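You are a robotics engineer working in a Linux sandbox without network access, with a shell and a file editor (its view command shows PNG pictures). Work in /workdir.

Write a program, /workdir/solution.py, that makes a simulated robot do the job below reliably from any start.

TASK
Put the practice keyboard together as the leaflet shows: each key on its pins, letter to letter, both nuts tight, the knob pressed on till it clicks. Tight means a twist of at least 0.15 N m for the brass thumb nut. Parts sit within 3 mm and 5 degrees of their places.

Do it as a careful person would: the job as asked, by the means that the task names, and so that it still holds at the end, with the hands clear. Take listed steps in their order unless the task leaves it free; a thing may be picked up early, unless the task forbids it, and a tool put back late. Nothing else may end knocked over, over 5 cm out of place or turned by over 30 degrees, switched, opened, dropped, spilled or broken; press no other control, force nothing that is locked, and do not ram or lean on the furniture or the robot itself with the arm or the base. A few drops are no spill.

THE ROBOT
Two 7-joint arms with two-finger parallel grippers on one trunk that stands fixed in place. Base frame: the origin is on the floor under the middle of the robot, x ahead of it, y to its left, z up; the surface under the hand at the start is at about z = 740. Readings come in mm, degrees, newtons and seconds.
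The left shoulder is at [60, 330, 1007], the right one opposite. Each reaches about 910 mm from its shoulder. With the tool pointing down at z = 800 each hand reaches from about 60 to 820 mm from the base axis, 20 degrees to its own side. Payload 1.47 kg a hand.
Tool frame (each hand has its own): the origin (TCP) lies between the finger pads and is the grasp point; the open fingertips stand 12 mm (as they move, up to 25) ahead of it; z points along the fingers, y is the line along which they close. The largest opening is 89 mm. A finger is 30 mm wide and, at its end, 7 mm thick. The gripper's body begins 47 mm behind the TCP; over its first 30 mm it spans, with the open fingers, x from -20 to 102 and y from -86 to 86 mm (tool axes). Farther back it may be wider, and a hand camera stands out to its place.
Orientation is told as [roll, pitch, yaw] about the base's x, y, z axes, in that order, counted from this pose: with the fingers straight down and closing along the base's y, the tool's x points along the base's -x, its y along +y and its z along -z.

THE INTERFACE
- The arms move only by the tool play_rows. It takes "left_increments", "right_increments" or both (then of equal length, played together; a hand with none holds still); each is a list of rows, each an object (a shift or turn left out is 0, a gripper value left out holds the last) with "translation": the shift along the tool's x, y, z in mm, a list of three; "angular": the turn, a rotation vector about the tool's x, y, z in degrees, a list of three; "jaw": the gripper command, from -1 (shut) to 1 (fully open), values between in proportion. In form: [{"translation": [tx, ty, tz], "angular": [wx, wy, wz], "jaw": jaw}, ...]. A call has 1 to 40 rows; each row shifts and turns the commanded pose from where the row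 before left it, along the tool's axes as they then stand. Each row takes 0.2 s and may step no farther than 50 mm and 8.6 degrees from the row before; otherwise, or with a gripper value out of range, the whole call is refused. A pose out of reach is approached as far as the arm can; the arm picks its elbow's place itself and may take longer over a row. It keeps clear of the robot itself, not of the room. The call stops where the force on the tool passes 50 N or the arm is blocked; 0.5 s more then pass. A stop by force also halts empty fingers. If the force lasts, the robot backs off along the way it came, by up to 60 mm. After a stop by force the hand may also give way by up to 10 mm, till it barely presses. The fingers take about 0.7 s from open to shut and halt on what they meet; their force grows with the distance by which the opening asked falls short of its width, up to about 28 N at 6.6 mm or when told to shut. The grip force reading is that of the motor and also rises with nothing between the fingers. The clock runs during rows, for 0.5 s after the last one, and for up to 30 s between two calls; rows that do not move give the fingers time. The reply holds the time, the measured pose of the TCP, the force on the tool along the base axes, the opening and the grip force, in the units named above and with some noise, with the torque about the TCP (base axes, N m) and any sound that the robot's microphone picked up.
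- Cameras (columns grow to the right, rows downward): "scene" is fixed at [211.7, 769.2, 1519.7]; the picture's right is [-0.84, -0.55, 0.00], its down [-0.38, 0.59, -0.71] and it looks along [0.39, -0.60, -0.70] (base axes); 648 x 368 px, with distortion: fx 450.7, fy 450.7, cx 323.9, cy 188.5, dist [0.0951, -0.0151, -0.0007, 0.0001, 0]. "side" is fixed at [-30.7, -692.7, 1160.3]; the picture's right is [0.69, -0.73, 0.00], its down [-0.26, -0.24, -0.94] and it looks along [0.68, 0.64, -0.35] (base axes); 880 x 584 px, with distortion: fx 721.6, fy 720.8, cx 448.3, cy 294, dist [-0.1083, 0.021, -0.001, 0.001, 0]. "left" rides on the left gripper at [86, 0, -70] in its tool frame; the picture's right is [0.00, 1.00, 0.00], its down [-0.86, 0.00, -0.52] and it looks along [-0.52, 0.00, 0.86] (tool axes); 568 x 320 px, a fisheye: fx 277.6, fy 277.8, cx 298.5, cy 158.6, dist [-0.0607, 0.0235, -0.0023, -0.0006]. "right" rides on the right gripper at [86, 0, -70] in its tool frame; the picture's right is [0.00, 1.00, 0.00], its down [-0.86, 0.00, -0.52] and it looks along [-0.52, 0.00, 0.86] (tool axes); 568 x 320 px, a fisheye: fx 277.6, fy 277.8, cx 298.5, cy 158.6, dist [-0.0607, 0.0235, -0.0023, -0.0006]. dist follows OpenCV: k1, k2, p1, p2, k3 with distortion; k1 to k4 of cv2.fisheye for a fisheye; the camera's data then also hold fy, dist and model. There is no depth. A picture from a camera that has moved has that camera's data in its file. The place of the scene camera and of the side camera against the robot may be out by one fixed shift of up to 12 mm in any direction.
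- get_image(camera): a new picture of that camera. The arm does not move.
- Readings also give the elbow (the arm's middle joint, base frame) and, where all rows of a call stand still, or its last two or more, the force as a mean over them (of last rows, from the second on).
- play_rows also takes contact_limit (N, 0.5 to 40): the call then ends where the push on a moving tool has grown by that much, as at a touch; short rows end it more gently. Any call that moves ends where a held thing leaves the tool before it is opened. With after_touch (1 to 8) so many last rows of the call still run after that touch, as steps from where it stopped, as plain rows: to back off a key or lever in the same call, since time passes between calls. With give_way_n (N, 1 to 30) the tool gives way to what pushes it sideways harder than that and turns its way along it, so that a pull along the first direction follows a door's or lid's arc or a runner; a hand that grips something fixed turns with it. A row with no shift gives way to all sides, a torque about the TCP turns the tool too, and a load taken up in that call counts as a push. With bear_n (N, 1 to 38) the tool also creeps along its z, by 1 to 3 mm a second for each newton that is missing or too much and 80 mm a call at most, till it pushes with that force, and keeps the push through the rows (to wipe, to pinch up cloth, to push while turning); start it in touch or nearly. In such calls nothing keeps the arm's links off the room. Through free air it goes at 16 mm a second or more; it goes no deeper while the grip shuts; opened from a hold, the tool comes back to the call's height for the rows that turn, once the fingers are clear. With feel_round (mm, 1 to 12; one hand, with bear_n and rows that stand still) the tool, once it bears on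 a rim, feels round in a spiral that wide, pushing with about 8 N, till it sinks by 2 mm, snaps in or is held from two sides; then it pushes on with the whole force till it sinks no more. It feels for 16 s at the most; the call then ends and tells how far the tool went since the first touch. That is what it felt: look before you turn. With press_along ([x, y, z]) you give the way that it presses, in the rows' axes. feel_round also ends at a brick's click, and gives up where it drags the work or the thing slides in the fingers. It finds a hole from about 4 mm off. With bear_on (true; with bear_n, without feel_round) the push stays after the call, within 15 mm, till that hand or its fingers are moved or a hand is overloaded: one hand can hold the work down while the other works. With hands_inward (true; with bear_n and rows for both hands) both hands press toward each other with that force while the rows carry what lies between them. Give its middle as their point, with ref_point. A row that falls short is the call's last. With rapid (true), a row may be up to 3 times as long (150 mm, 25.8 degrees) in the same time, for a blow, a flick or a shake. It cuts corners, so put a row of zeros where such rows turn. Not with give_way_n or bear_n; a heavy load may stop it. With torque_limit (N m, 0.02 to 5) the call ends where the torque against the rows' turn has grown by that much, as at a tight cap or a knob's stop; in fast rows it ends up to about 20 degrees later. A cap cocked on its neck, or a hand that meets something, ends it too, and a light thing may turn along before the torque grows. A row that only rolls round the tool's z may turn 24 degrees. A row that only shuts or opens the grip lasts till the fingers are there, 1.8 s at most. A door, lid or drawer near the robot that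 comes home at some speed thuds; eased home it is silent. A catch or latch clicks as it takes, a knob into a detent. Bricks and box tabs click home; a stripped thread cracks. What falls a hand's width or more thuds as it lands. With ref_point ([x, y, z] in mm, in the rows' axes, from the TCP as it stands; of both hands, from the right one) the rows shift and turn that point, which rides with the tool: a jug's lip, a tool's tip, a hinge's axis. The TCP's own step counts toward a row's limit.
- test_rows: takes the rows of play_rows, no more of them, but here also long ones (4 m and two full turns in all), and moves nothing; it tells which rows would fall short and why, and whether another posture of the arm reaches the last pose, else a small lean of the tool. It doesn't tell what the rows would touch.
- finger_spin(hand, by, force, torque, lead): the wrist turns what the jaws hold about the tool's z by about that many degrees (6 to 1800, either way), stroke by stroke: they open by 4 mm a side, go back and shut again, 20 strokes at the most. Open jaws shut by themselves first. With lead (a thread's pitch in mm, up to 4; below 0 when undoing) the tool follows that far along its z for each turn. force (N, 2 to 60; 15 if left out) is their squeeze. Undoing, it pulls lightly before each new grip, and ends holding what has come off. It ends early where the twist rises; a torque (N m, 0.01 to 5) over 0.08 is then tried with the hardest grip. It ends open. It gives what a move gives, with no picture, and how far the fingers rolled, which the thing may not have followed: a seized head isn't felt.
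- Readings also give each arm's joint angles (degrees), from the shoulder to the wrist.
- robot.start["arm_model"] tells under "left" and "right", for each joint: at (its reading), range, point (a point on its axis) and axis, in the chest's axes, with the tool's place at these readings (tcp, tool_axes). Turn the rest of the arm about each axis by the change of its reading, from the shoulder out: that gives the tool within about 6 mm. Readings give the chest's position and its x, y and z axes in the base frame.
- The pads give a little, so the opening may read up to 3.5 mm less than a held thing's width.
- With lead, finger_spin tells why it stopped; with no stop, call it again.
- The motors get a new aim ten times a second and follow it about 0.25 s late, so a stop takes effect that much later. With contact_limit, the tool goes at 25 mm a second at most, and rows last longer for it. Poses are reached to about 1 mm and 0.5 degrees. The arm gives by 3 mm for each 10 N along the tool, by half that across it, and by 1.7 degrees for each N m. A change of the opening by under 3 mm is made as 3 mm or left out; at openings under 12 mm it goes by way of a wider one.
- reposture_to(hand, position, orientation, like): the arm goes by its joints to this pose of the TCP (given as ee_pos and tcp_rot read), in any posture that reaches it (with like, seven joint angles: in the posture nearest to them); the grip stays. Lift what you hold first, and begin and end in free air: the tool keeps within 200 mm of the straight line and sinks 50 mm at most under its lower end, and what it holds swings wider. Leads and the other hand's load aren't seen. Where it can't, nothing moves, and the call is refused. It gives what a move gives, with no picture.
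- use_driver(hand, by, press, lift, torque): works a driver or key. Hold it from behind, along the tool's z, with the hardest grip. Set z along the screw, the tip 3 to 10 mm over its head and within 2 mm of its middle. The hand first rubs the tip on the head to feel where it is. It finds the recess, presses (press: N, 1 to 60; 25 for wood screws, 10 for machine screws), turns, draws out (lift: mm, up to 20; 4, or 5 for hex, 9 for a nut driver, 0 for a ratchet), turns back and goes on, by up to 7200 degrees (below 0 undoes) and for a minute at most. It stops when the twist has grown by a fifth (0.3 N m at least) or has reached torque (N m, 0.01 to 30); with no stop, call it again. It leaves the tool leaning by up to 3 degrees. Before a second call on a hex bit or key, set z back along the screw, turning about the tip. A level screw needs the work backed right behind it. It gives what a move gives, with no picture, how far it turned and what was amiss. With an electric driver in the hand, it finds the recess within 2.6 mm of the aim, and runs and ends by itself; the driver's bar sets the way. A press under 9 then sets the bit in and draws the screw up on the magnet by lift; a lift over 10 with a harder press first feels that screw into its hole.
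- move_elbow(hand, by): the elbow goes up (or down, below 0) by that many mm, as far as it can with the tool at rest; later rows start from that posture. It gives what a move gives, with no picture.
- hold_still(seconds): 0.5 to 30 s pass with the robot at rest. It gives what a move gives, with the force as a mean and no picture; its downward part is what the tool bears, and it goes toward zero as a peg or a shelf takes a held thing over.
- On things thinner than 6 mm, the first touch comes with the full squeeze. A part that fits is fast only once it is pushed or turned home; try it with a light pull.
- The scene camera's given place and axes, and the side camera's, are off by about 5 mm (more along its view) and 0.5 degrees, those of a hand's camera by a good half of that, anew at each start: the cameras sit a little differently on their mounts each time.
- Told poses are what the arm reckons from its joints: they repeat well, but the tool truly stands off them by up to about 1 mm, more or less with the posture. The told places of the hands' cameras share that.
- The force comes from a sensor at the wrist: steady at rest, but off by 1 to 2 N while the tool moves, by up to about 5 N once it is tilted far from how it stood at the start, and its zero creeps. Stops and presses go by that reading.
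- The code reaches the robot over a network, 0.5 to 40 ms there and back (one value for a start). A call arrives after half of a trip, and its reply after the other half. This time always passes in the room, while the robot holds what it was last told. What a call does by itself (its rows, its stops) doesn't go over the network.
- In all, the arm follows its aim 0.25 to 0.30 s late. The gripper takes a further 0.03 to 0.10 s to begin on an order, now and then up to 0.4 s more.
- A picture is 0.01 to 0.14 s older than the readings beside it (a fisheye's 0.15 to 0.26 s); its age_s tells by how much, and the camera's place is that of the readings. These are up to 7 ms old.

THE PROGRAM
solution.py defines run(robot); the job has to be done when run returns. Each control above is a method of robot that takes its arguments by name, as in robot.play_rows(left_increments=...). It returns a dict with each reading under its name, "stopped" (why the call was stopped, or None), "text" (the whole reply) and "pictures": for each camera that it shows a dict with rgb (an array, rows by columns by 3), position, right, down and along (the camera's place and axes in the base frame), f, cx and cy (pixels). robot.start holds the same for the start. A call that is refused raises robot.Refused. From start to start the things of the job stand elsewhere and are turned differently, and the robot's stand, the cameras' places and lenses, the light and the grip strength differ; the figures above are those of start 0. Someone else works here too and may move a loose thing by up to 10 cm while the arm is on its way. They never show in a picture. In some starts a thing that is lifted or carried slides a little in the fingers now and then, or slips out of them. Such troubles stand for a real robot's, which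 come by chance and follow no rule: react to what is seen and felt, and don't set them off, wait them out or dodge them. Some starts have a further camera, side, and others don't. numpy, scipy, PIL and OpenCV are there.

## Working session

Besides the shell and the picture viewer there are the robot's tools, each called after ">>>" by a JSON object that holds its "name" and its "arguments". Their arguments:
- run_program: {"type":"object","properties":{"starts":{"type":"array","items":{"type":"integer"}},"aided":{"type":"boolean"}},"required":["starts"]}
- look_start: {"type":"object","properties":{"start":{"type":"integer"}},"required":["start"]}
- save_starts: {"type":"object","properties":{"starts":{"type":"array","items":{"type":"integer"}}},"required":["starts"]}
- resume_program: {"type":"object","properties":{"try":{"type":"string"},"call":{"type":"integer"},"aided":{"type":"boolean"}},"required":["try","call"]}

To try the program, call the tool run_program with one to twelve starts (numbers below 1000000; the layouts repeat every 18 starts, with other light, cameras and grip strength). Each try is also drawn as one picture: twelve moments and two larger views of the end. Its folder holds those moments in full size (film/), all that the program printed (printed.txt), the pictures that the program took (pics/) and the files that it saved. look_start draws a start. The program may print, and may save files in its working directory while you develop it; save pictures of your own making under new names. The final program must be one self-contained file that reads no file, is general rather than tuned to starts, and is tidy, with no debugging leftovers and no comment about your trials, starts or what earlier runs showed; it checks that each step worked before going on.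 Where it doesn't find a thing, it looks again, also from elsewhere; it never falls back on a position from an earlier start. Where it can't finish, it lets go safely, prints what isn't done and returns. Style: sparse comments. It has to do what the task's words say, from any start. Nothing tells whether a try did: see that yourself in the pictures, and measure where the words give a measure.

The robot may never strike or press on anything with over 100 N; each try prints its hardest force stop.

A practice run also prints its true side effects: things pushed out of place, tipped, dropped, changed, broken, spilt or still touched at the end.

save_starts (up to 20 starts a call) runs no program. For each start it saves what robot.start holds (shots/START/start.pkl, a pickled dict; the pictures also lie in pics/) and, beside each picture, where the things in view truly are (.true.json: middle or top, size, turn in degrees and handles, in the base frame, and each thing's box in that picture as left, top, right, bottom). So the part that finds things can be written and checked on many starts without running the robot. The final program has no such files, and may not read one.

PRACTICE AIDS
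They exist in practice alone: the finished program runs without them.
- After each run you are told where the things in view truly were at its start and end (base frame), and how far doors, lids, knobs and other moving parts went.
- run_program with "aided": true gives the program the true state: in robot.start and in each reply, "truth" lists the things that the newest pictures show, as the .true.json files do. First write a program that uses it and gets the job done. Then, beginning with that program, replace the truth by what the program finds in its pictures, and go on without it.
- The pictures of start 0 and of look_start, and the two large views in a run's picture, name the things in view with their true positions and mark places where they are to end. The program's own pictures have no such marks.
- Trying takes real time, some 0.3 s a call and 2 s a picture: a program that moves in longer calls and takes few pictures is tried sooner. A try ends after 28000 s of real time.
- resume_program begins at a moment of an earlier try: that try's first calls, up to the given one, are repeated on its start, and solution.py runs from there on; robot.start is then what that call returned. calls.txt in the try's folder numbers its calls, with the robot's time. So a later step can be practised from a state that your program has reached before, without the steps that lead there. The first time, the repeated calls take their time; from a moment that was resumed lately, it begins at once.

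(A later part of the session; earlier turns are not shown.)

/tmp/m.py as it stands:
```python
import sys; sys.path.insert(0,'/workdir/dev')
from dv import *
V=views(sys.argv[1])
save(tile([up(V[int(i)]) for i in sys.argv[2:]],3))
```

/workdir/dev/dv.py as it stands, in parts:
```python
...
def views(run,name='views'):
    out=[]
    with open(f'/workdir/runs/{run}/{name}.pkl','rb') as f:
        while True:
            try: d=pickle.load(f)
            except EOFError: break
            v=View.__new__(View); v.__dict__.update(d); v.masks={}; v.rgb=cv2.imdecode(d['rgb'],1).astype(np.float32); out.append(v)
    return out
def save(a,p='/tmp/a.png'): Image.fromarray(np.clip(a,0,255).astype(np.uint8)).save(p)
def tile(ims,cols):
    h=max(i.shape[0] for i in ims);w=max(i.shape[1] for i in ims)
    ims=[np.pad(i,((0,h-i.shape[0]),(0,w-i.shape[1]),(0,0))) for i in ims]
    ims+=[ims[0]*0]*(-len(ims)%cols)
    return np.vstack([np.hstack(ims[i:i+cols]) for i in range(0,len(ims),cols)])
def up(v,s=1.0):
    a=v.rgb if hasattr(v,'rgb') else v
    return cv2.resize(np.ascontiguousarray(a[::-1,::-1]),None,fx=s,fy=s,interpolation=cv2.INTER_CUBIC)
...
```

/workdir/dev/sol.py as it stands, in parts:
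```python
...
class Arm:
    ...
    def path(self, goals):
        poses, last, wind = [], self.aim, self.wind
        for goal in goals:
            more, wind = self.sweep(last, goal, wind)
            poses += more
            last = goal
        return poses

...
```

View /workdir/runs/011_start3/film.png

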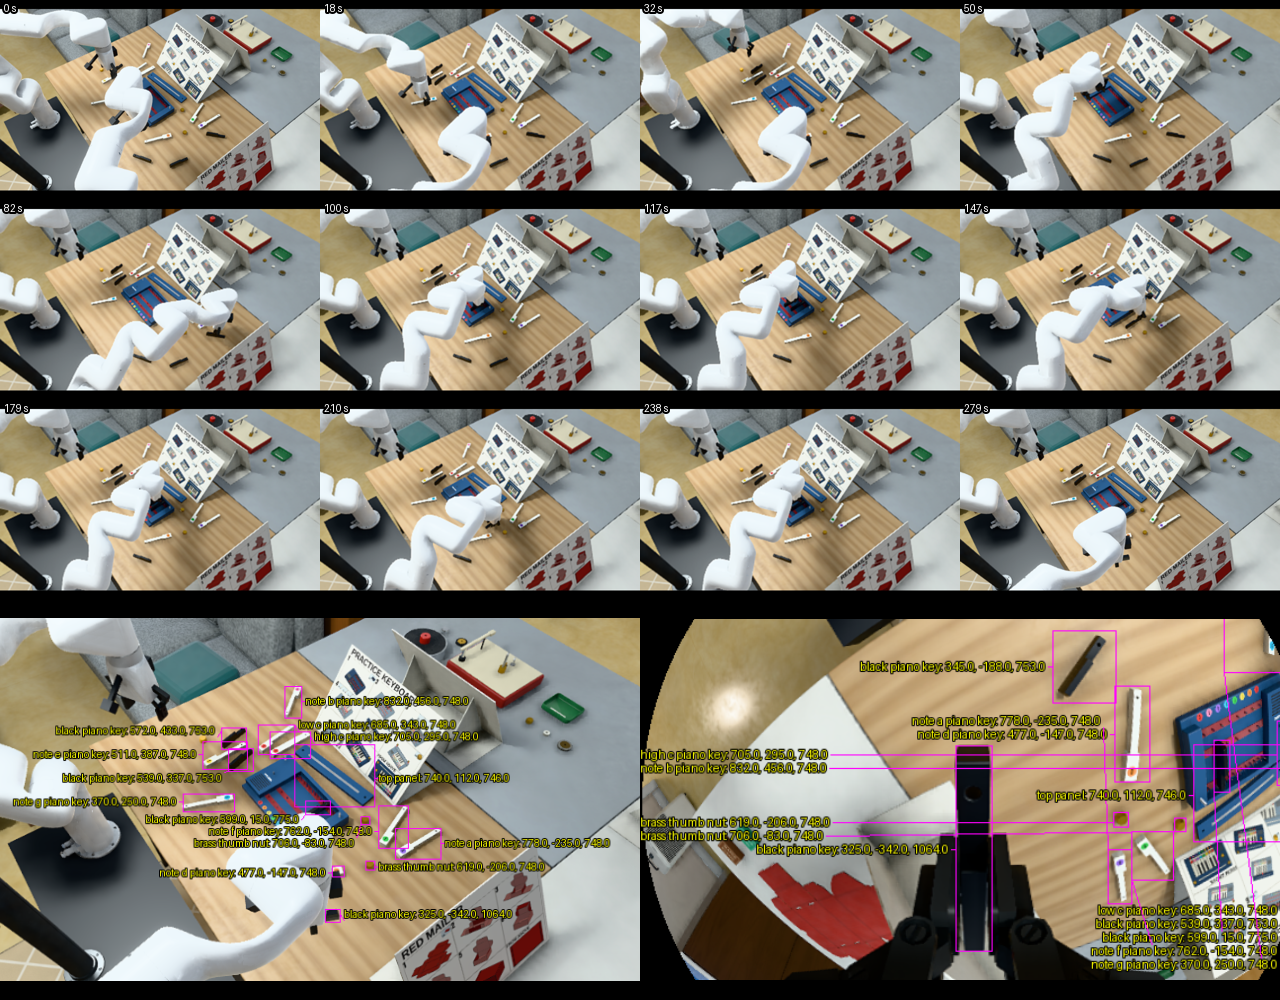

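```bash
cd /workdir/dev; python3 /tmp/m.py 011_start3 16 17 18 19 20 23 24 27 28
```

```text
(no output)
```

View /tmp/a.png

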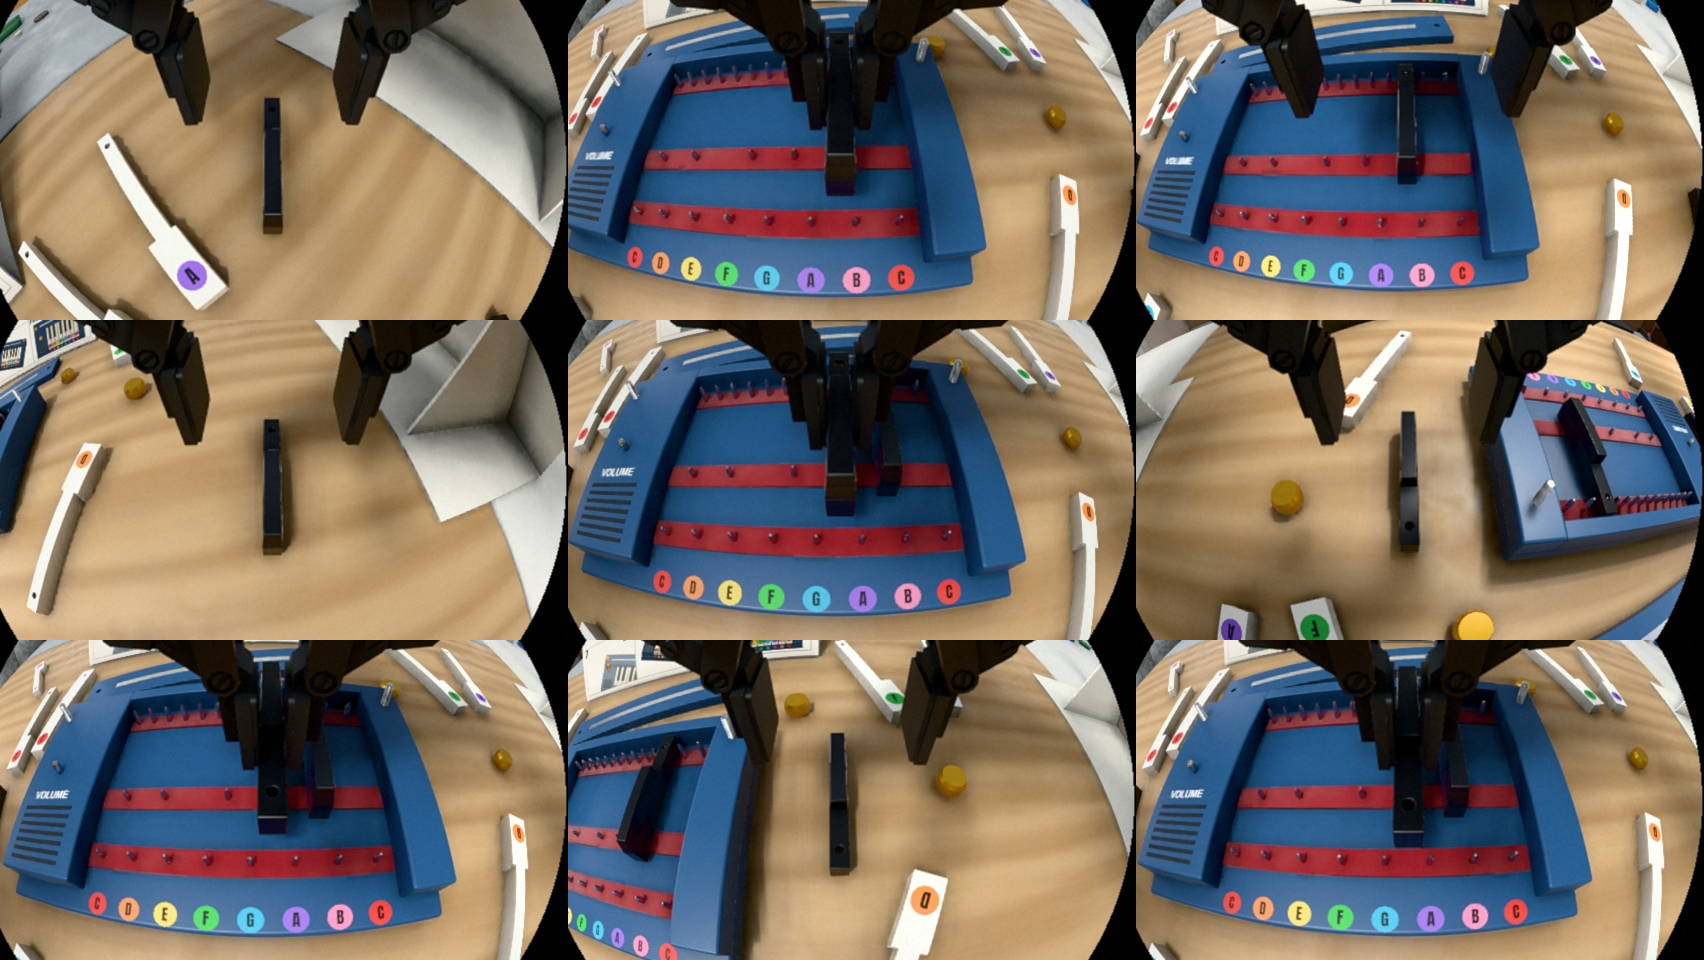

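```bash
cd /workdir/runs/011_start2; grep -n "" log.txt | sed -n '/plan top panel/,$p' | cut -d: -f2- | cut -c1-230
```

```text
[436 694] plan top panel [719.25 195.13 744.98] left 61 58
[440 706] view 63 left
[440 706] take top panel (np.float64(0.98), array([ 0.92,  1.37,  1.8 , -0.  , -0.  , -0.03]))
[443 710] gripped 0.0 49.9 [-0.62 -0.17 -0.65  0.2   0.2   0.22]
[447 716] view 64 left
[447 716] held [ 1.6  -0.51  0.18  0.   -0.11  0.28] 146 0.91 dot 0 49.9
[447 716] base [ 0.46  0.55  0.65 -0.   -0.   -0.24] 196 0 0 0.95 [0.09 0.1  0.04]
[453 722] down 8.7 (0, 0, 0) [-0.5  -0.07 -8.58 -0.   -0.04 -0.25] [ 0.5 -0.2 -0.7]
[459 727] down 11.5 (0, 0, 0) [ -0.69   0.03 -10.98   0.     0.26  -0.25] [ 0.9 -3.5 -0.9]
[463 732] down 0.0 (1, 0, 0) [ 0.28  0.53  0.52  0.1   0.06 -0.05] [0.3 0.1 0. ]
[468 743] view 65 left
[468 743] base [-0.24 -0.52  0.36 -0.    0.    0.24] 319 70 0 1.0 [0.04 0.03 0.02]
[468 743] seated top panel [ 0.12  2.3   0.37 -1.34  0.21  0.32] 207 0.76 dot 0
[468 743] checkpoint 468
[468 743] plan nut [ 664.3 -136.9  749. ] right 25 39.7
[472 750] view 66 right
[472 750] take nut (np.float64(0.73), array([ 0.61, -0.58, -0.11, -0.  , -0.  ,  0.26])) (np.float64(0.54), array([-1.43, -0.63, -0.02, -0.  , -0.  ,  0.22]))
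[475 754] gripped 0.0 23.7 [-0.66  0.87 -0.41 -0.4  -0.1  -0.23]
[479 758] view 67 right
[479 758] held [ 0.36  0.15 -0.33  0.01 -0.   -0.  ] 33 0.87 dot 0 23.7
[479 758] base [ 1.88 -1.72  0.43  0.   -0.    0.59] 0 0 79 1.0 [0.15 0.22 0.05]
[482 762] down 5.1 (0, 0, 0) [-0.1  -0.03 -5.59 -0.1   0.2   0.07] [-0.7 -0.6 -0.3]
[483 823] spun [  0.78   0.51  -3.3   -0.63  -0.55 -69.73] 35.5 None [':', '1190.0', 'strokes:', '7']
[484 898] spun [  0.63  -0.78  -0.3    0.21   1.11 128.37] 35.5 the twist at the wrist rose to the torque asked for [':', '953.0', 'strokes:', '8', 'stopped:', 'the', 'twist', 'at', 'the', 'wrist', 'rose', 'to', 'the', 'torque', '
[488 905] view 68 right
[488 905] base [ 1.72 -0.31  1.68  0.    0.   -0.11] 59 1 112 0.98 [0.14 0.06 0.03]
[488 905] seated nut [ 0.01  2.08 -0.65  0.    0.    0.  ] 50 0.81 dot 0
[488 905] checkpoint 488
[488 905] plan nut [ 765.79 -120.03  749.06] left 1047 39.7
[488 905] fetch nut right 49 [-2.43 -0.65 29.44] (-165.00000000000003, array([ 2.07, -7.73])) [602. -72. 740.] 30
[488 905] travel right 308 4 [ 755.26 -122.72  828.72]
[491 918] view 69 right
[491 918] take nut (np.float64(0.86), array([-0.66,  0.76, -0.11, -0.  , -0.  , -0.06])) (np.float64(0.5), array([ 0.83,  0.97, -0.02, -0.  ,  0.  ,  0.06]))
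[494 922] gripped 0.0 23.7 [-0.06  0.11  0.28 -0.1   0.1  -0.02]
[495 923] travel right 232 2 [600.2  -73.8  783.15]
[497 928] laid 2.84602554455887 23.7
[499 930] plan nut [602.  -72.  749.2] left 32 39.7
[503 944] view 70 left
[503 944] take nut (np.float64(0.93), array([ 1.26,  2.22, -0.04,  0.  ,  0.  ,  0.04])) (np.float64(0.55), array([-0.8 ,  1.99, -0.04,  0.  , -0.  , -0.61]))
[506 947] gripped 0.0 23.7 [ 1.46 -1.75  1.15  0.2   0.3   0.04]
[510 954] view 71 left
[510 954] held [ 0.21 -0.18  0.09 -0.    0.01 -0.  ] 32 0.86 dot 0 23.7
[510 954] base [-5.76  2.39  1.83  0.    0.   -0.15] 196 60 85 0.88 [0.11 0.04 0.03]
[515 958] down 5.7 (0, 0, 0) [ 0.01 -0.4  -7.46  0.2  -0.11 -0.09] [ 0.1 -0.6  0.9]
[516 980] spun [ -0.83  -0.62  -4.86  -0.24   0.07 130.01] 0.0 the grip shut on nothing [':', '310.0', 'strokes:', '2', 'stopped:', 'the', 'grip', 'shut', 'on', 'nothing']
[520 988] view 72 left
[520 988] base [ 1.5  -0.7   2.1   0.    0.   -0.12] 0 14 110 0.97 [0.18 0.11 0.04]
[520 988] seated nut [-0.04 -0.15 -1.85  0.   -0.   -0.  ] 2 0.03 dot 0
[520 988] NOT SEATED
[520 988] checkpoint 520
[520 988] plan knob [665.32 531.05 749.11] left 10 39.6
[524 1000] view 73 left
[524 1000] take knob (np.float64(0.5), array([ 2.38,  1.5 ,  0.06, -0.  ,  0.  ,  0.05])) (np.float64(0.87), array([ 0.3 ,  1.36,  0.21, -0.  ,  0.  ,  0.12]))
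[527 1004] gripped 0.0 23.0 [-0.28  0.49 -0.58  0.   -0.1   0.14]
[531 1010] view 74 left
[531 1010] held [-0.39 -0.04  0.56 -0.01  0.    0.  ] 25 0.74 dot 0 23.0
[531 1010] base [ 0.29  0.68  0.83 -0.    0.    0.07] 288 70 0 0.88 [0.13 0.04 0.02]
[535 1014] down 10.1 (0, 0, 0) [ -0.37   0.17 -10.22   0.3    0.     0.06] [ 0.7 -0.2  0.7]
[538 1016] down 10.2 (np.float64(1.2), np.float64(0.0), 0) [ 0.09  0.49 -9.92 -0.2   0.1   0.06] [ 0.6 -0.5  1.4]
[544 1022] down 9.3 (np.float64(0.37082039324993693), np.float64(1.141267819554184), 0) [ -0.03  -0.02 -10.02   0.3    0.     0.06] [ 0.8 -0.6  1.1]
[547 1025] down 9.7 (np.float64(-0.9708203932499367), np.float64(0.7053423027509679), 0) [-0.54  0.05 -9.72 -0.2   0.1   0.06] [ 0.9 -0.3  1.2]
[552 1029] down 9.2 (np.float64(-0.9708203932499371), np.float64(-0.7053423027509677), 0) [-0.62  0.12 -9.72  0.3   0.    0.06] [ 0.6 -0.7  0.5]
[558 1034] down 9.6 (np.float64(0.37082039324993665), np.float64(-1.1412678195541843), 0) [ 0.06  0.82 -9.72  0.1  -0.1  -0.04] [0.5 0.  0.8]
[564 1039] down 9.7 (np.float64(2.4), np.float64(0.0), 0) [ 0.99 -0.03 -9.73  0.2  -0.   -0.04] [ 0.3 -0.4  0. ]
[567 1042] down 10.6 (np.float64(0.7416407864998739), np.float64(2.282535639108368), 0) [  0.01   0.65 -10.52   0.2   -0.    -0.04] [ 0.9 -0.7  0.5]
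[572 1047] down 10.4 (np.float64(-1.9416407864998735), np.float64(1.4106846055019358), 0) [  0.27  -0.19 -10.12   0.1   -0.1   -0.04] [ 0.4 -0.5  0.5]
[578 1052] down 9.0 (np.float64(-1.9416407864998741), np.float64(-1.4106846055019353), 0) [-0.32  0.43 -9.32 -0.4  -0.3  -0.04] [ 1.2 -0.2  1.4]
[584 1057] down 9.0 (np.float64(0.7416407864998733), np.float64(-2.2825356391083687), 0) [-0.05  0.74 -9.82  0.2   0.2  -0.04] [0.7 0.1 0.5]
[585 1058] TROUBLE the knob did not go down [577.8 249.1 824.3]
[585 1058] checkpoint 585
[588 1066] laid 2.7237233697857173 23.0
[594 1080] view 75 left
[597 1082] view 76 left
[597 1082] parts 2 knob[578. 361.]0.98 
[597 1082] checkpoint 597
[597 1082] plan knob [578.4  360.96 749.28] left 4 39.6
[600 1086] view 77 left
[600 1086] take knob (np.float64(0.56), array([ 1.29,  0.24,  0.02,  0.  ,  0.  , -0.19])) (np.float64(0.97), array([-0.77,  0.26,  0.21, -0.  ,  0.  , -0.45]))
[603 1090] gripped 0.0 23.0 [ 0.15 -0.26 -0.11 -0.   -0.1  -0.15]
[607 1094] view 78 left
[607 1094] held [-0.59 -0.32  0.28  0.    0.   -0.  ] 25 0.78 dot 0 23.0
[607 1094] base [-1.21 -0.69  1.73  0.    0.    0.03] 96 70 82 0.88 [0.08 0.05 0.02]
[612 1099] down 10.0 (0, 0, 0) [  0.03   0.79 -10.19   0.1   -0.    -0.21] [ 0.4 -0.3  0.8]
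[618 1104] down 10.4 (np.float64(1.2), np.float64(0.0), 0) [ -0.18  -0.52 -10.19  -0.2   -0.    -0.01] [0.3 0.1 0.3]
[624 1110] down 9.7 (np.float64(0.37082039324993693), np.float64(1.141267819554184), 0) [ -0.37  -0.56 -10.09  -0.2   -0.    -0.01] [ 0.7 -0.5  0.4]
[630 1115] down 10.3 (np.float64(-0.9708203932499367), np.float64(0.7053423027509679), 0) [-0.84  0.11 -9.89 -0.3  -0.   -0.01] [0.7 0.  0.5]
[636 1120] down 9.8 (np.float64(-0.9708203932499371), np.float64(-0.7053423027509677), 0) [ -0.15   0.88 -10.19   0.4   -0.1   -0.01] [0.4 0.  0.3]
[642 1125] down 9.8 (np.float64(0.37082039324993665), np.float64(-1.1412678195541843), 0) [ -0.43  -0.36 -10.19  -0.3    0.1   -0.01] [0.4 0.  0.8]
[648 1130] down 10.5 (np.float64(2.4), np.float64(0.0), 0) [  0.22  -0.21 -10.29   0.1   -0.    -0.01] [0.2 0.1 0.6]
[654 1135] down 10.5 (np.float64(0.7416407864998739), np.float64(2.282535639108368), 0) [  0.17   0.   -10.79   0.1   -0.    -0.01] [ 0.3 -0.1  0.7]
[660 1140] down 9.8 (np.float64(-1.9416407864998735), np.float64(1.4106846055019358), 0) [ -0.6   -0.48 -10.19   0.1   -0.    -0.01] [0.6 0.1 1.1]
[666 1146] down 10.2 (np.float64(-1.9416407864998741), np.float64(-1.4106846055019353), 0) [  0.13   0.36 -10.09   0.1   -0.    -0.01] [ 0.2 -0.5  0.4]
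[672 1151] down 9.9 (np.float64(0.7416407864998733), np.float64(-2.2825356391083687), 0) [ -0.77   0.7  -10.09   0.1   -0.    -0.01] [ 0.2 -0.2  0.5]
[673 1152] TROUBLE the knob did not go down [578.7 251.2 823.8]
[673 1152] checkpoint 673
[676 1161] laid 3.0894696586832433 23.0
[681 1165] view 79 left
[684 1168] view 80 left
[684 1168] parts 2 knob[579. 360.]0.97 
[684 1168] checkpoint 684
[684 1168] plan knob [579.32 360.08 749.28] left 4 39.6
[688 1180] view 81 left
[688 1180] take knob (np.float64(0.5), array([ 1.94,  0.35,  0.06,  0.  ,  0.  , -0.24])) (np.float64(0.9), array([-0.07,  0.34,  0.15,  0.  ,  0.  , -0.  ]))
[691 1184] gripped 0.0 24.0 [ 0.22  0.64  0.03  0.1   0.1  -0.17]
[695 1189] view 82 left
[695 1189] held [-0.49 -0.32  0.15 -0.    0.   -0.  ] 28 0.74 dot 0 24.0
[695 1189] base [ 1.06  0.65  0.62  0.    0.   -0.03] 290 70 0 0.88 [0.14 0.03 0.02]
[700 1194] down 8.4 (0, 0, 0) [-1.19 -0.06 -9.53  0.    0.2  -0.14] [-0.1  0.2  0. ]
[706 1198] down 9.1 (np.float64(1.2), np.float64(0.0), 0) [ 0.52  0.22 -9.13  0.    0.2  -0.14] [0.1 0.3 0.3]
[712 1204] down 8.2 (np.float64(0.37082039324993693), np.float64(1.141267819554184), 0) [-0.54 -0.32 -8.83  0.    0.2  -0.14] [0.5 0.  0. ]
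[718 1209] down 7.6 (np.float64(-0.9708203932499367), np.float64(0.7053423027509679), 0) [-0.62 -0.51 -6.73 -0.1   0.2  -0.14] [0.8 0.  0.3]
[724 1214] down 6.2 (np.float64(-0.9708203932499371), np.float64(-0.7053423027509677), 0) [-0.74  0.51 -6.73 -0.1   0.2  -0.14] [1.  0.4 0.7]
[730 1219] down 8.0 (np.float64(0.37082039324993665), np.float64(-1.1412678195541843), 0) [ 0.53  1.22 -7.73  0.2   0.1  -0.14] [ 3.   1.9 -1.1]
[736 1224] down 10.8 (np.float64(2.4), np.float64(0.0), 0) [  0.29  -1.26 -10.43  -0.1    0.1   -0.04] [0.5 0.3 0.3]
[742 1229] down 10.7 (np.float64(0.7416407864998739), np.float64(2.282535639108368), 0) [ -0.13  -0.21 -10.03   0.3    0.1   -0.04] [ 0.7 -0.2  0.5]
[748 1234] down 10.1 (np.float64(-1.9416407864998735), np.float64(1.4106846055019358), 0) [ -0.01  -0.28 -10.43  -0.1   -0.    -0.04] [ 1.1 -1.9  1. ]
[754 1240] down 9.4 (np.float64(-1.9416407864998741), np.float64(-1.4106846055019353), 0) [-0.19  1.03 -9.33 -0.1   0.1  -0.14] [ 1.2 -0.7  0. ]
[760 1245] down 9.6 (np.float64(0.7416407864998733), np.float64(-2.2825356391083687), 0) [ -0.38   1.14 -10.13   0.3   -0.     0.36] [ 0.2 -0.1  0.2]
[761 1246] TROUBLE the knob did not go down [578.2 250.6 824. ]
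[761 1246] checkpoint 761
[763 1256] real 3496.1777188777924 cpu 62.183505769
```

```bash
cd /workdir/dev; python3 /tmp/m.py 011_start2 65 67 68 70 71 72 74 78 82
```

```text
(no output)
```

View /tmp/a.png

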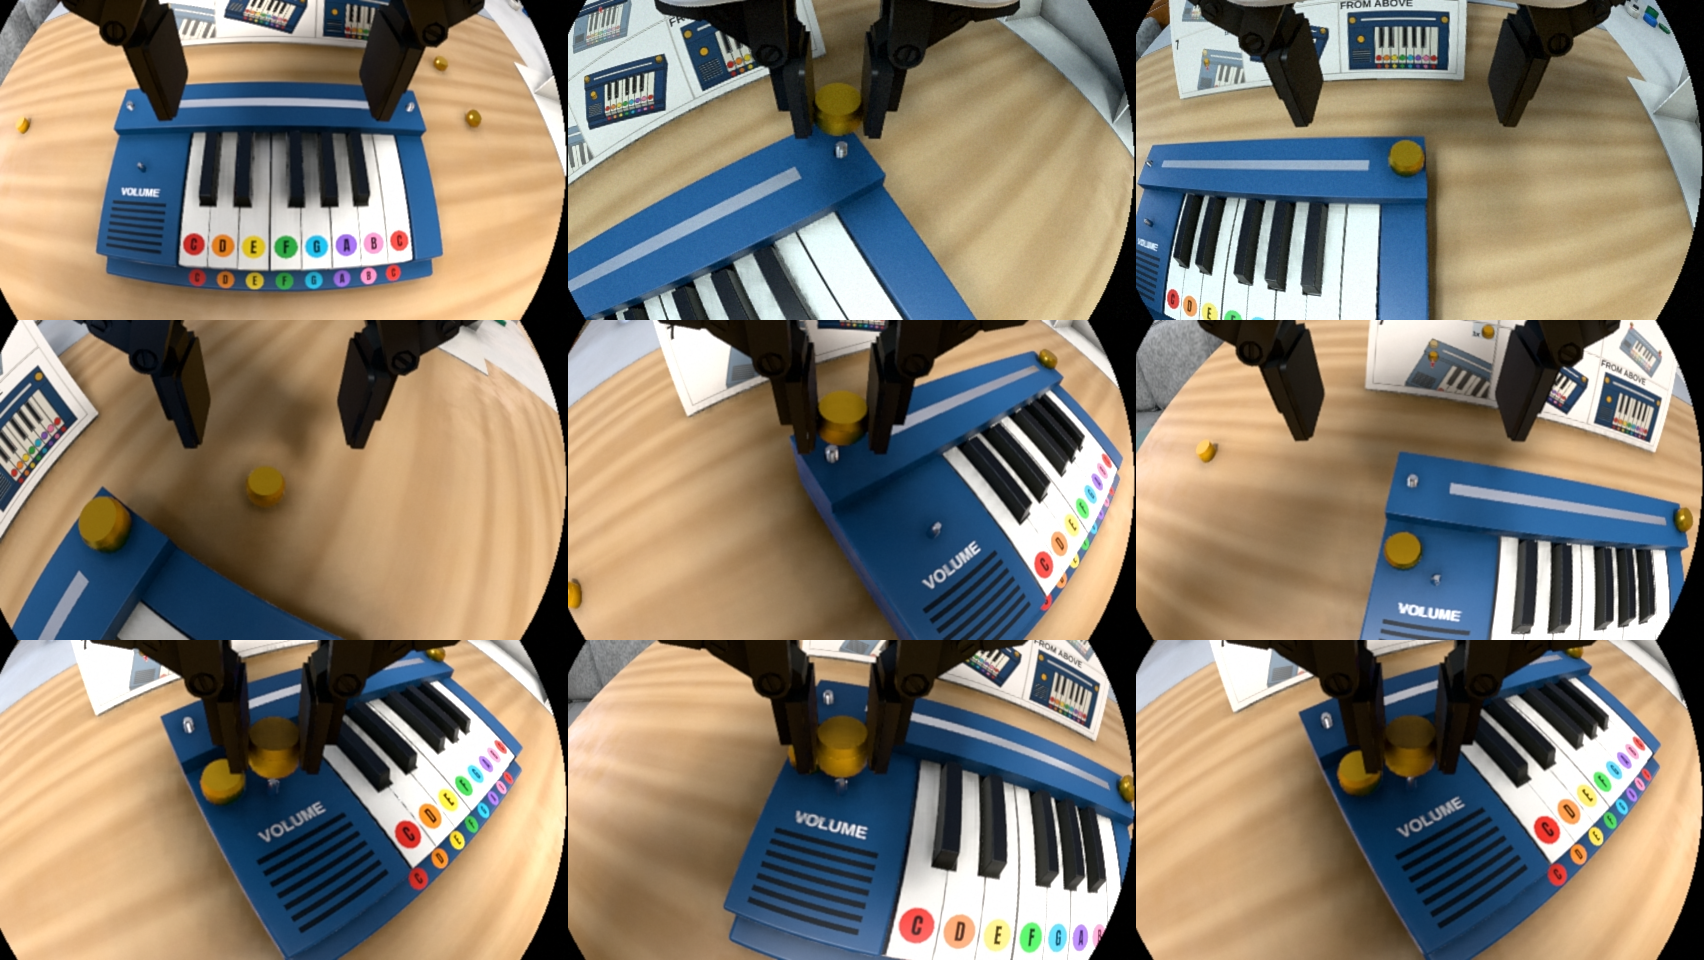

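```bash
cd /workdir/runs; for r in 010_start1 010_start7 009_start30; do echo == $r; sed -n '/plan top panel/,$p' $r/log.txt | cut -c1-200 | grep -v view; done | head -120
```

```text
== 010_start1
[50 63] plan top panel [722.75  64.66 745.13] left 50 58
[54 83] take top panel [ 0.59  0.54  0.22 -0.    0.   -0.23] 224 1.0
[57 87] gripped 0.0 50.0 27.6 [0.  0.1 0.1] [ 0.31 -0.11 -0.78  0.2   0.   -0.1 ]
[58 88] before [0.1 0.  0. ] [0.04 0.03 0.03]
[60 89] held [ 0.76  0.76  0.06  0.09  0.04 -0.05] 174 1.0 [0.4  0.02 0.07 0.2  0.07 0.02]
[62 91] weight [ 0.1  0.  -1.1] [0.05 0.02 0.02] 50.0
[65 95] held [ 0.81  0.36  0.24 -0.04  0.34 -0.02] 136 0.78 [0.41 0.03 0.17 0.25 0.11 0.02]
[65 95] slip [ 0.93 -0.36  0.01 -0.04 -0.34 -0.02] 50.0
[65 95] base [-0.41 -1.03 -0.13  0.01 -0.    0.17] 82 5 0.51
[70 100] settled [ 0.38  0.25  0.6  -0.01 -0.37 -0.23] [-0.05 -0.37 -0.77 -0.12 -0.19 -0.41]
[71 102] down 6.4 [-0.27 -0.54 -5.6  -0.11 -0.27 -0.03] [ 1.5  0.2 -1.6] [ 0.15 -0.01  0.24]
[77 108] down 2.1 [-0.24 -0.24 -1.6   0.09  0.03  0.07] [ 0.9  0.7 -0.7] [-0.07 -0.03  0.08]
[83 113] down 0.0 [-0.23 -0.24 -0.6  -0.01  0.23  0.07] [2.5 1.1 1. ] [-0.13 -0.06 -0.04]
[85 114] held [ 0.87  0.27 -2.67  0.14 -2.53 -0.16] 148 0.89 [0.42 0.02 0.08 0.21 0.09 0.02]
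[90 120] base [-0.56 -0.16  0.15 -0.    0.01  0.  ] 108 70 1.0
[90 120] seated [-0.57 -0.47 -0.5   1.12  0.07 -0.07] 244 0.79 [0.49 0.11 0.13 0.17 0.24 0.2 ]
[90 120] checkpoint 90
[90 120] plan nut [ 507.63 -125.87  747.6 ] left 5 39.8
[93 124] take nut [-0.35  1.68  0.15 -0.    0.   -0.  ] 58 0.83
[96 127] gripped 0.0 23.2 28.1 [ 0.2  0.  -0.2] [ 0.29 -0.21 -0.65 -0.    0.1   0.1 ]
[97 128] before [ 0.2  0.1 -0.2] [0.01 0.05 0.02]
[99 129] held [-0.27  0.7   0.5   0.   -0.01 -0.  ] 34 0.79 [0.33 0.06 0.34 0.1  0.1  0.01]
[103 133] held [-0.46  0.48  0.41  0.   -0.01 -0.  ] 19 0.48 [0.37 0.09 0.39 0.1  0.1  0.01]
[103 133] slip [-0.46 -0.48  0.41  0.    0.01  0.  ] 23.2
[107 138] nut down 9.23491733252456 [-0.22 -0.23 -8.49 -0.   -0.1   0.09]
[110 147] felt [ 2.2  -0.42 -5.98  0.5  -0.6  -0.31] 330.0]
the left tool went since the first touch: [-3.5, -0.4, -0.6]
chest position: [-0.1, -0.0, 1007.0]
chest axes: [[1.0, 0.0, 0.0002], [0.0, 1.0, 0.0], [-0.0002, 0.0, 1.0]]
stopped in row 3 (left hand): it sank and bears again, or is held from two sides; the commanded pose is now the measured one
[111 215] spun [ 2.82  0.36 -3.38  1.28 -0.28 29.69] 35.6 None , -27.8]
right_ft_force: [0.1, 0.1, 0.2]
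right_mean force: [-0.02, 0.06, 0.19]
right_moment: [0.0, 0.02, 0.01]
right_gripper_width: 88.8
right_finger_force: 0.1
right_joint angles: [31.1, -46.5, -19.9, 131.8, -14.4, 92.7, -135.9]
right_elbow: [-83.9, -437.0, 1244.0]
chest position: [0.1, -0.0, 1007.0]
chest axes: [[1.0, 0.0, 0.0], [0.0, 1.0, 0.0], [0.0, 0.0, 1.0]]
fingers rolled: 1110.0
strokes: 7
[112 274] spun [ 2.92 -0.03 -1.58  1.04 -0.36 39.79] 35.6 None 27.8]
right_ft_force: [-0.2, -0.1, 0.4]
right_mean force: [-0.21, -0.02, 0.48]
right_moment: [0.02, -0.02, 0.0]
right_gripper_width: 88.8
right_finger_force: 0.1
right_joint angles: [31.1, -46.5, -19.9, 131.8, -14.4, 92.7, -135.8]
right_elbow: [-83.9, -438.1, 1244.0]
chest position: [0.1, -0.0, 1007.0]
chest axes: [[1.0, 0.0, 0.0], [0.0, 1.0, 0.0], [0.0, 0.0, 1.0]]
fingers rolled: 910.0
strokes: 6
[113 298] spun [  2.23   1.03  -0.98   0.93   0.28 -53.11] 35.6 the twist at the wrist rose to the torque asked for 09, -0.04, 0.47]
right_moment: [0.02, -0.01, 0.01]
right_gripper_width: 88.8
right_finger_force: 0.0
right_joint angles: [31.1, -46.5, -19.9, 131.8, -14.4, 92.7, -135.8]
right_elbow: [-83.9, -438.1, 1244.0]
chest position: [0.1, -0.0, 1007.0]
chest axes: [[1.0, 0.0, 0.0], [0.0, 1.0, 0.0], [0.0, 0.0, 1.0]]
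fingers rolled: 132.0
strokes: 3
stopped: the twist at the wrist rose to the torque asked for
[118 301] checkpoint 118
[118 301] plan nut [ 422.9  -203.76  747.31] left 16 39.8
[121 310] take nut [-0.13  0.18  0.14 -0.   -0.    0.  ] 58 0.87
[124 313] gripped 0.0 0.0 23.4 [ 0.4  0.  -0.3] [ 0.07  0.08  0.84 -0.    0.1   0.08]
[125 314] before [ 0.4 -0.1 -0.3] [0.03 0.05 0.01]
[127 315] held [0. 0. 0. 0. 0. 0.] 0 0.0 [1.5  0.5  1.   0.1  0.1  0.01]
[131 321] held [0. 0. 0. 0. 0. 0.] 0 0.0 [1.5  0.5  1.   0.1  0.1  0.01]
[131 321] slip [ 0.  0. -0. -0.  0. -0.] 0.0
[136 327] nut down 4.248326356383814 [ 0.01  0.28 -4.48  0.    0.4  -0.41]
[139 345] felt [-0.93  0.25 -4.48 -0.1   0.3  -0.51] 19.9, 131.8, -14.4, 92.7, -135.8]
right_elbow: [-83.9, -438.1, 1244.0]
left joints allow a turn about the tool's z of: [360.0, -40.0]
the left tool went since the first touch: [0.7, -0.2, 0.0]
chest position: [-0.1, -0.0, 1007.0]
chest axes: [[1.0, 0.0, 0.0002], [0.0, 1.0, 0.0], [-0.0002, 0.0, 1.0]]
[140 382] spun [  -0.07   -0.84   -1.28    0.31    0.   -179.31] 12.8 it turns too hard, or the strokes slip, at about 0.13 N m , -0.1, 0.16]
right_moment: [0.01, 0.0, 0.0]
right_gripper_width: 88.8
right_finger_force: 0.2
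right_joint angles: [31.1, -46.5, -19.9, 131.8, -14.4, 92.7, -135.8]
right_elbow: [-83.9, -438.1, 1244.0]
chest position: [0.1, -0.0, 1007.0]
chest axes: [[1.0, 0.0, 0.0], [0.0, 1.0, 0.0], [0.0, 0.0, 1.0]]
fingers rolled: 321.0
strokes: 4
stopped: it turns too hard, or the strokes slip, at about 0.13 N m
[145 386] checkpoint 145
[145 386] plan knob [349.95 261.44 748.59] left 8 38.6
[148 392] take knob [ 0.25 -0.29 -0.17 -0.    0.    0.  ] 50 0.83
[151 395] gripped 0.0 24.0 27.5 [ 0.3 -0.3 -0.1] [ 0.35 -0.97 -0.1  -0.   -0.    0.18]
[152 396] before [ 0.3 -0.2 -0.4] [0.05 0.06 0.  ]
[154 397] held [ 0.54  0.52 -0.65  0.    0.    0.  ] 23 0.59 [0.31 0.09 0.33 0.1  0.1  0.01]
[158 402] held [-0.33  0.63  0.27 -0.    0.   -0.  ] 30 0.73 [0.29 0.09 0.3  0.1  0.1  0.01]
[158 402] slip [-0.33 -0.63  0.27 -0.   -0.   -0.  ] 24.0
[163 408] knob down 8.299047216774966 [ 0.43  0.25 -8.2   0.    0.    0.29]
[166 419] felt [ 5.68  1.73 -0.6  -0.4  -1.4  -0.12] [ 0.4 -0.4 -0.3] [80.0, -350.0]
the left tool went since the first touch: [-4.9, -1.6, -0.1]
chest position: [0.2, -0.0, 1007.0]
chest axes: [[1.0, 0.0, 0.0], [0.0, 1.0, 0.0], [0.0, 0.0, 1.0]]
stopped in row 3 (left hand): it sank and bears again, or is held from two sides; the commanded pose is now the measured one
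[172 424] checkpoint 172
[172 424] real 802.1850748062134 cpu 23.521580503
== 010_start7
[50 62] plan top panel [734.85  30.2  745.19] right 1014 66
[50 62] fetch top panel left 55.4664124324108 [ 6.37  0.   29.31] (0.0, array([ 0., 24.])) [ 410. -120.  740.] 89.99999999999999
[54 84] take top panel [ 1.26  0.39  0.28  0.   -0.    0.17] 233 0.98
[57 88] gripped 0.0 49.9 28.1 [-0.3  0.4  0. ] [ 0.79 -0.21 -0.76 -0.02 -0.1   0.04]
[58 90] before [0.3 0.  0. ] [ 0.12  0.07 -0.02]
[60 90] held [-0.    0.38  0.11  0.16 -0.02  0.05] 125 0.89 [1.5  0.03 0.15 0.26 0.14 0.03]
[62 92] weight [ 0.   0.5 -1.1] [-0.08  0.01  0.  ] 49.9
[64 98] laid 0.0 49.9
[66 100] plan top panel [ 410. -120.  746.] left 11 66
[69 108] take top panel [ 2.04  0.3  -0.31  0.    0.    0.08] 212 0.96
[72 112] gripped 0.0 49.9 27.9 [0.  0.2 0.8] [-0.46  0.55 -0.54  0.1  -0.2   0.08]
```

```bash
cd /workdir/dev; cat > /tmp/z.py <<'E'
import sys; sys.path.insert(0,'/workdir/dev')
from dv import *
V=views('011_start2')
ims=[]
for i in (67,71,74,78):
    a=up(V[i]); ims.append(cv2.resize(a[70:190,200:340],None,fx=5,fy=5,interpolation=cv2.INTER_CUBIC))
save(tile(ims,2))
E
python3 /tmp/z.py
```

```text
(no output)
```

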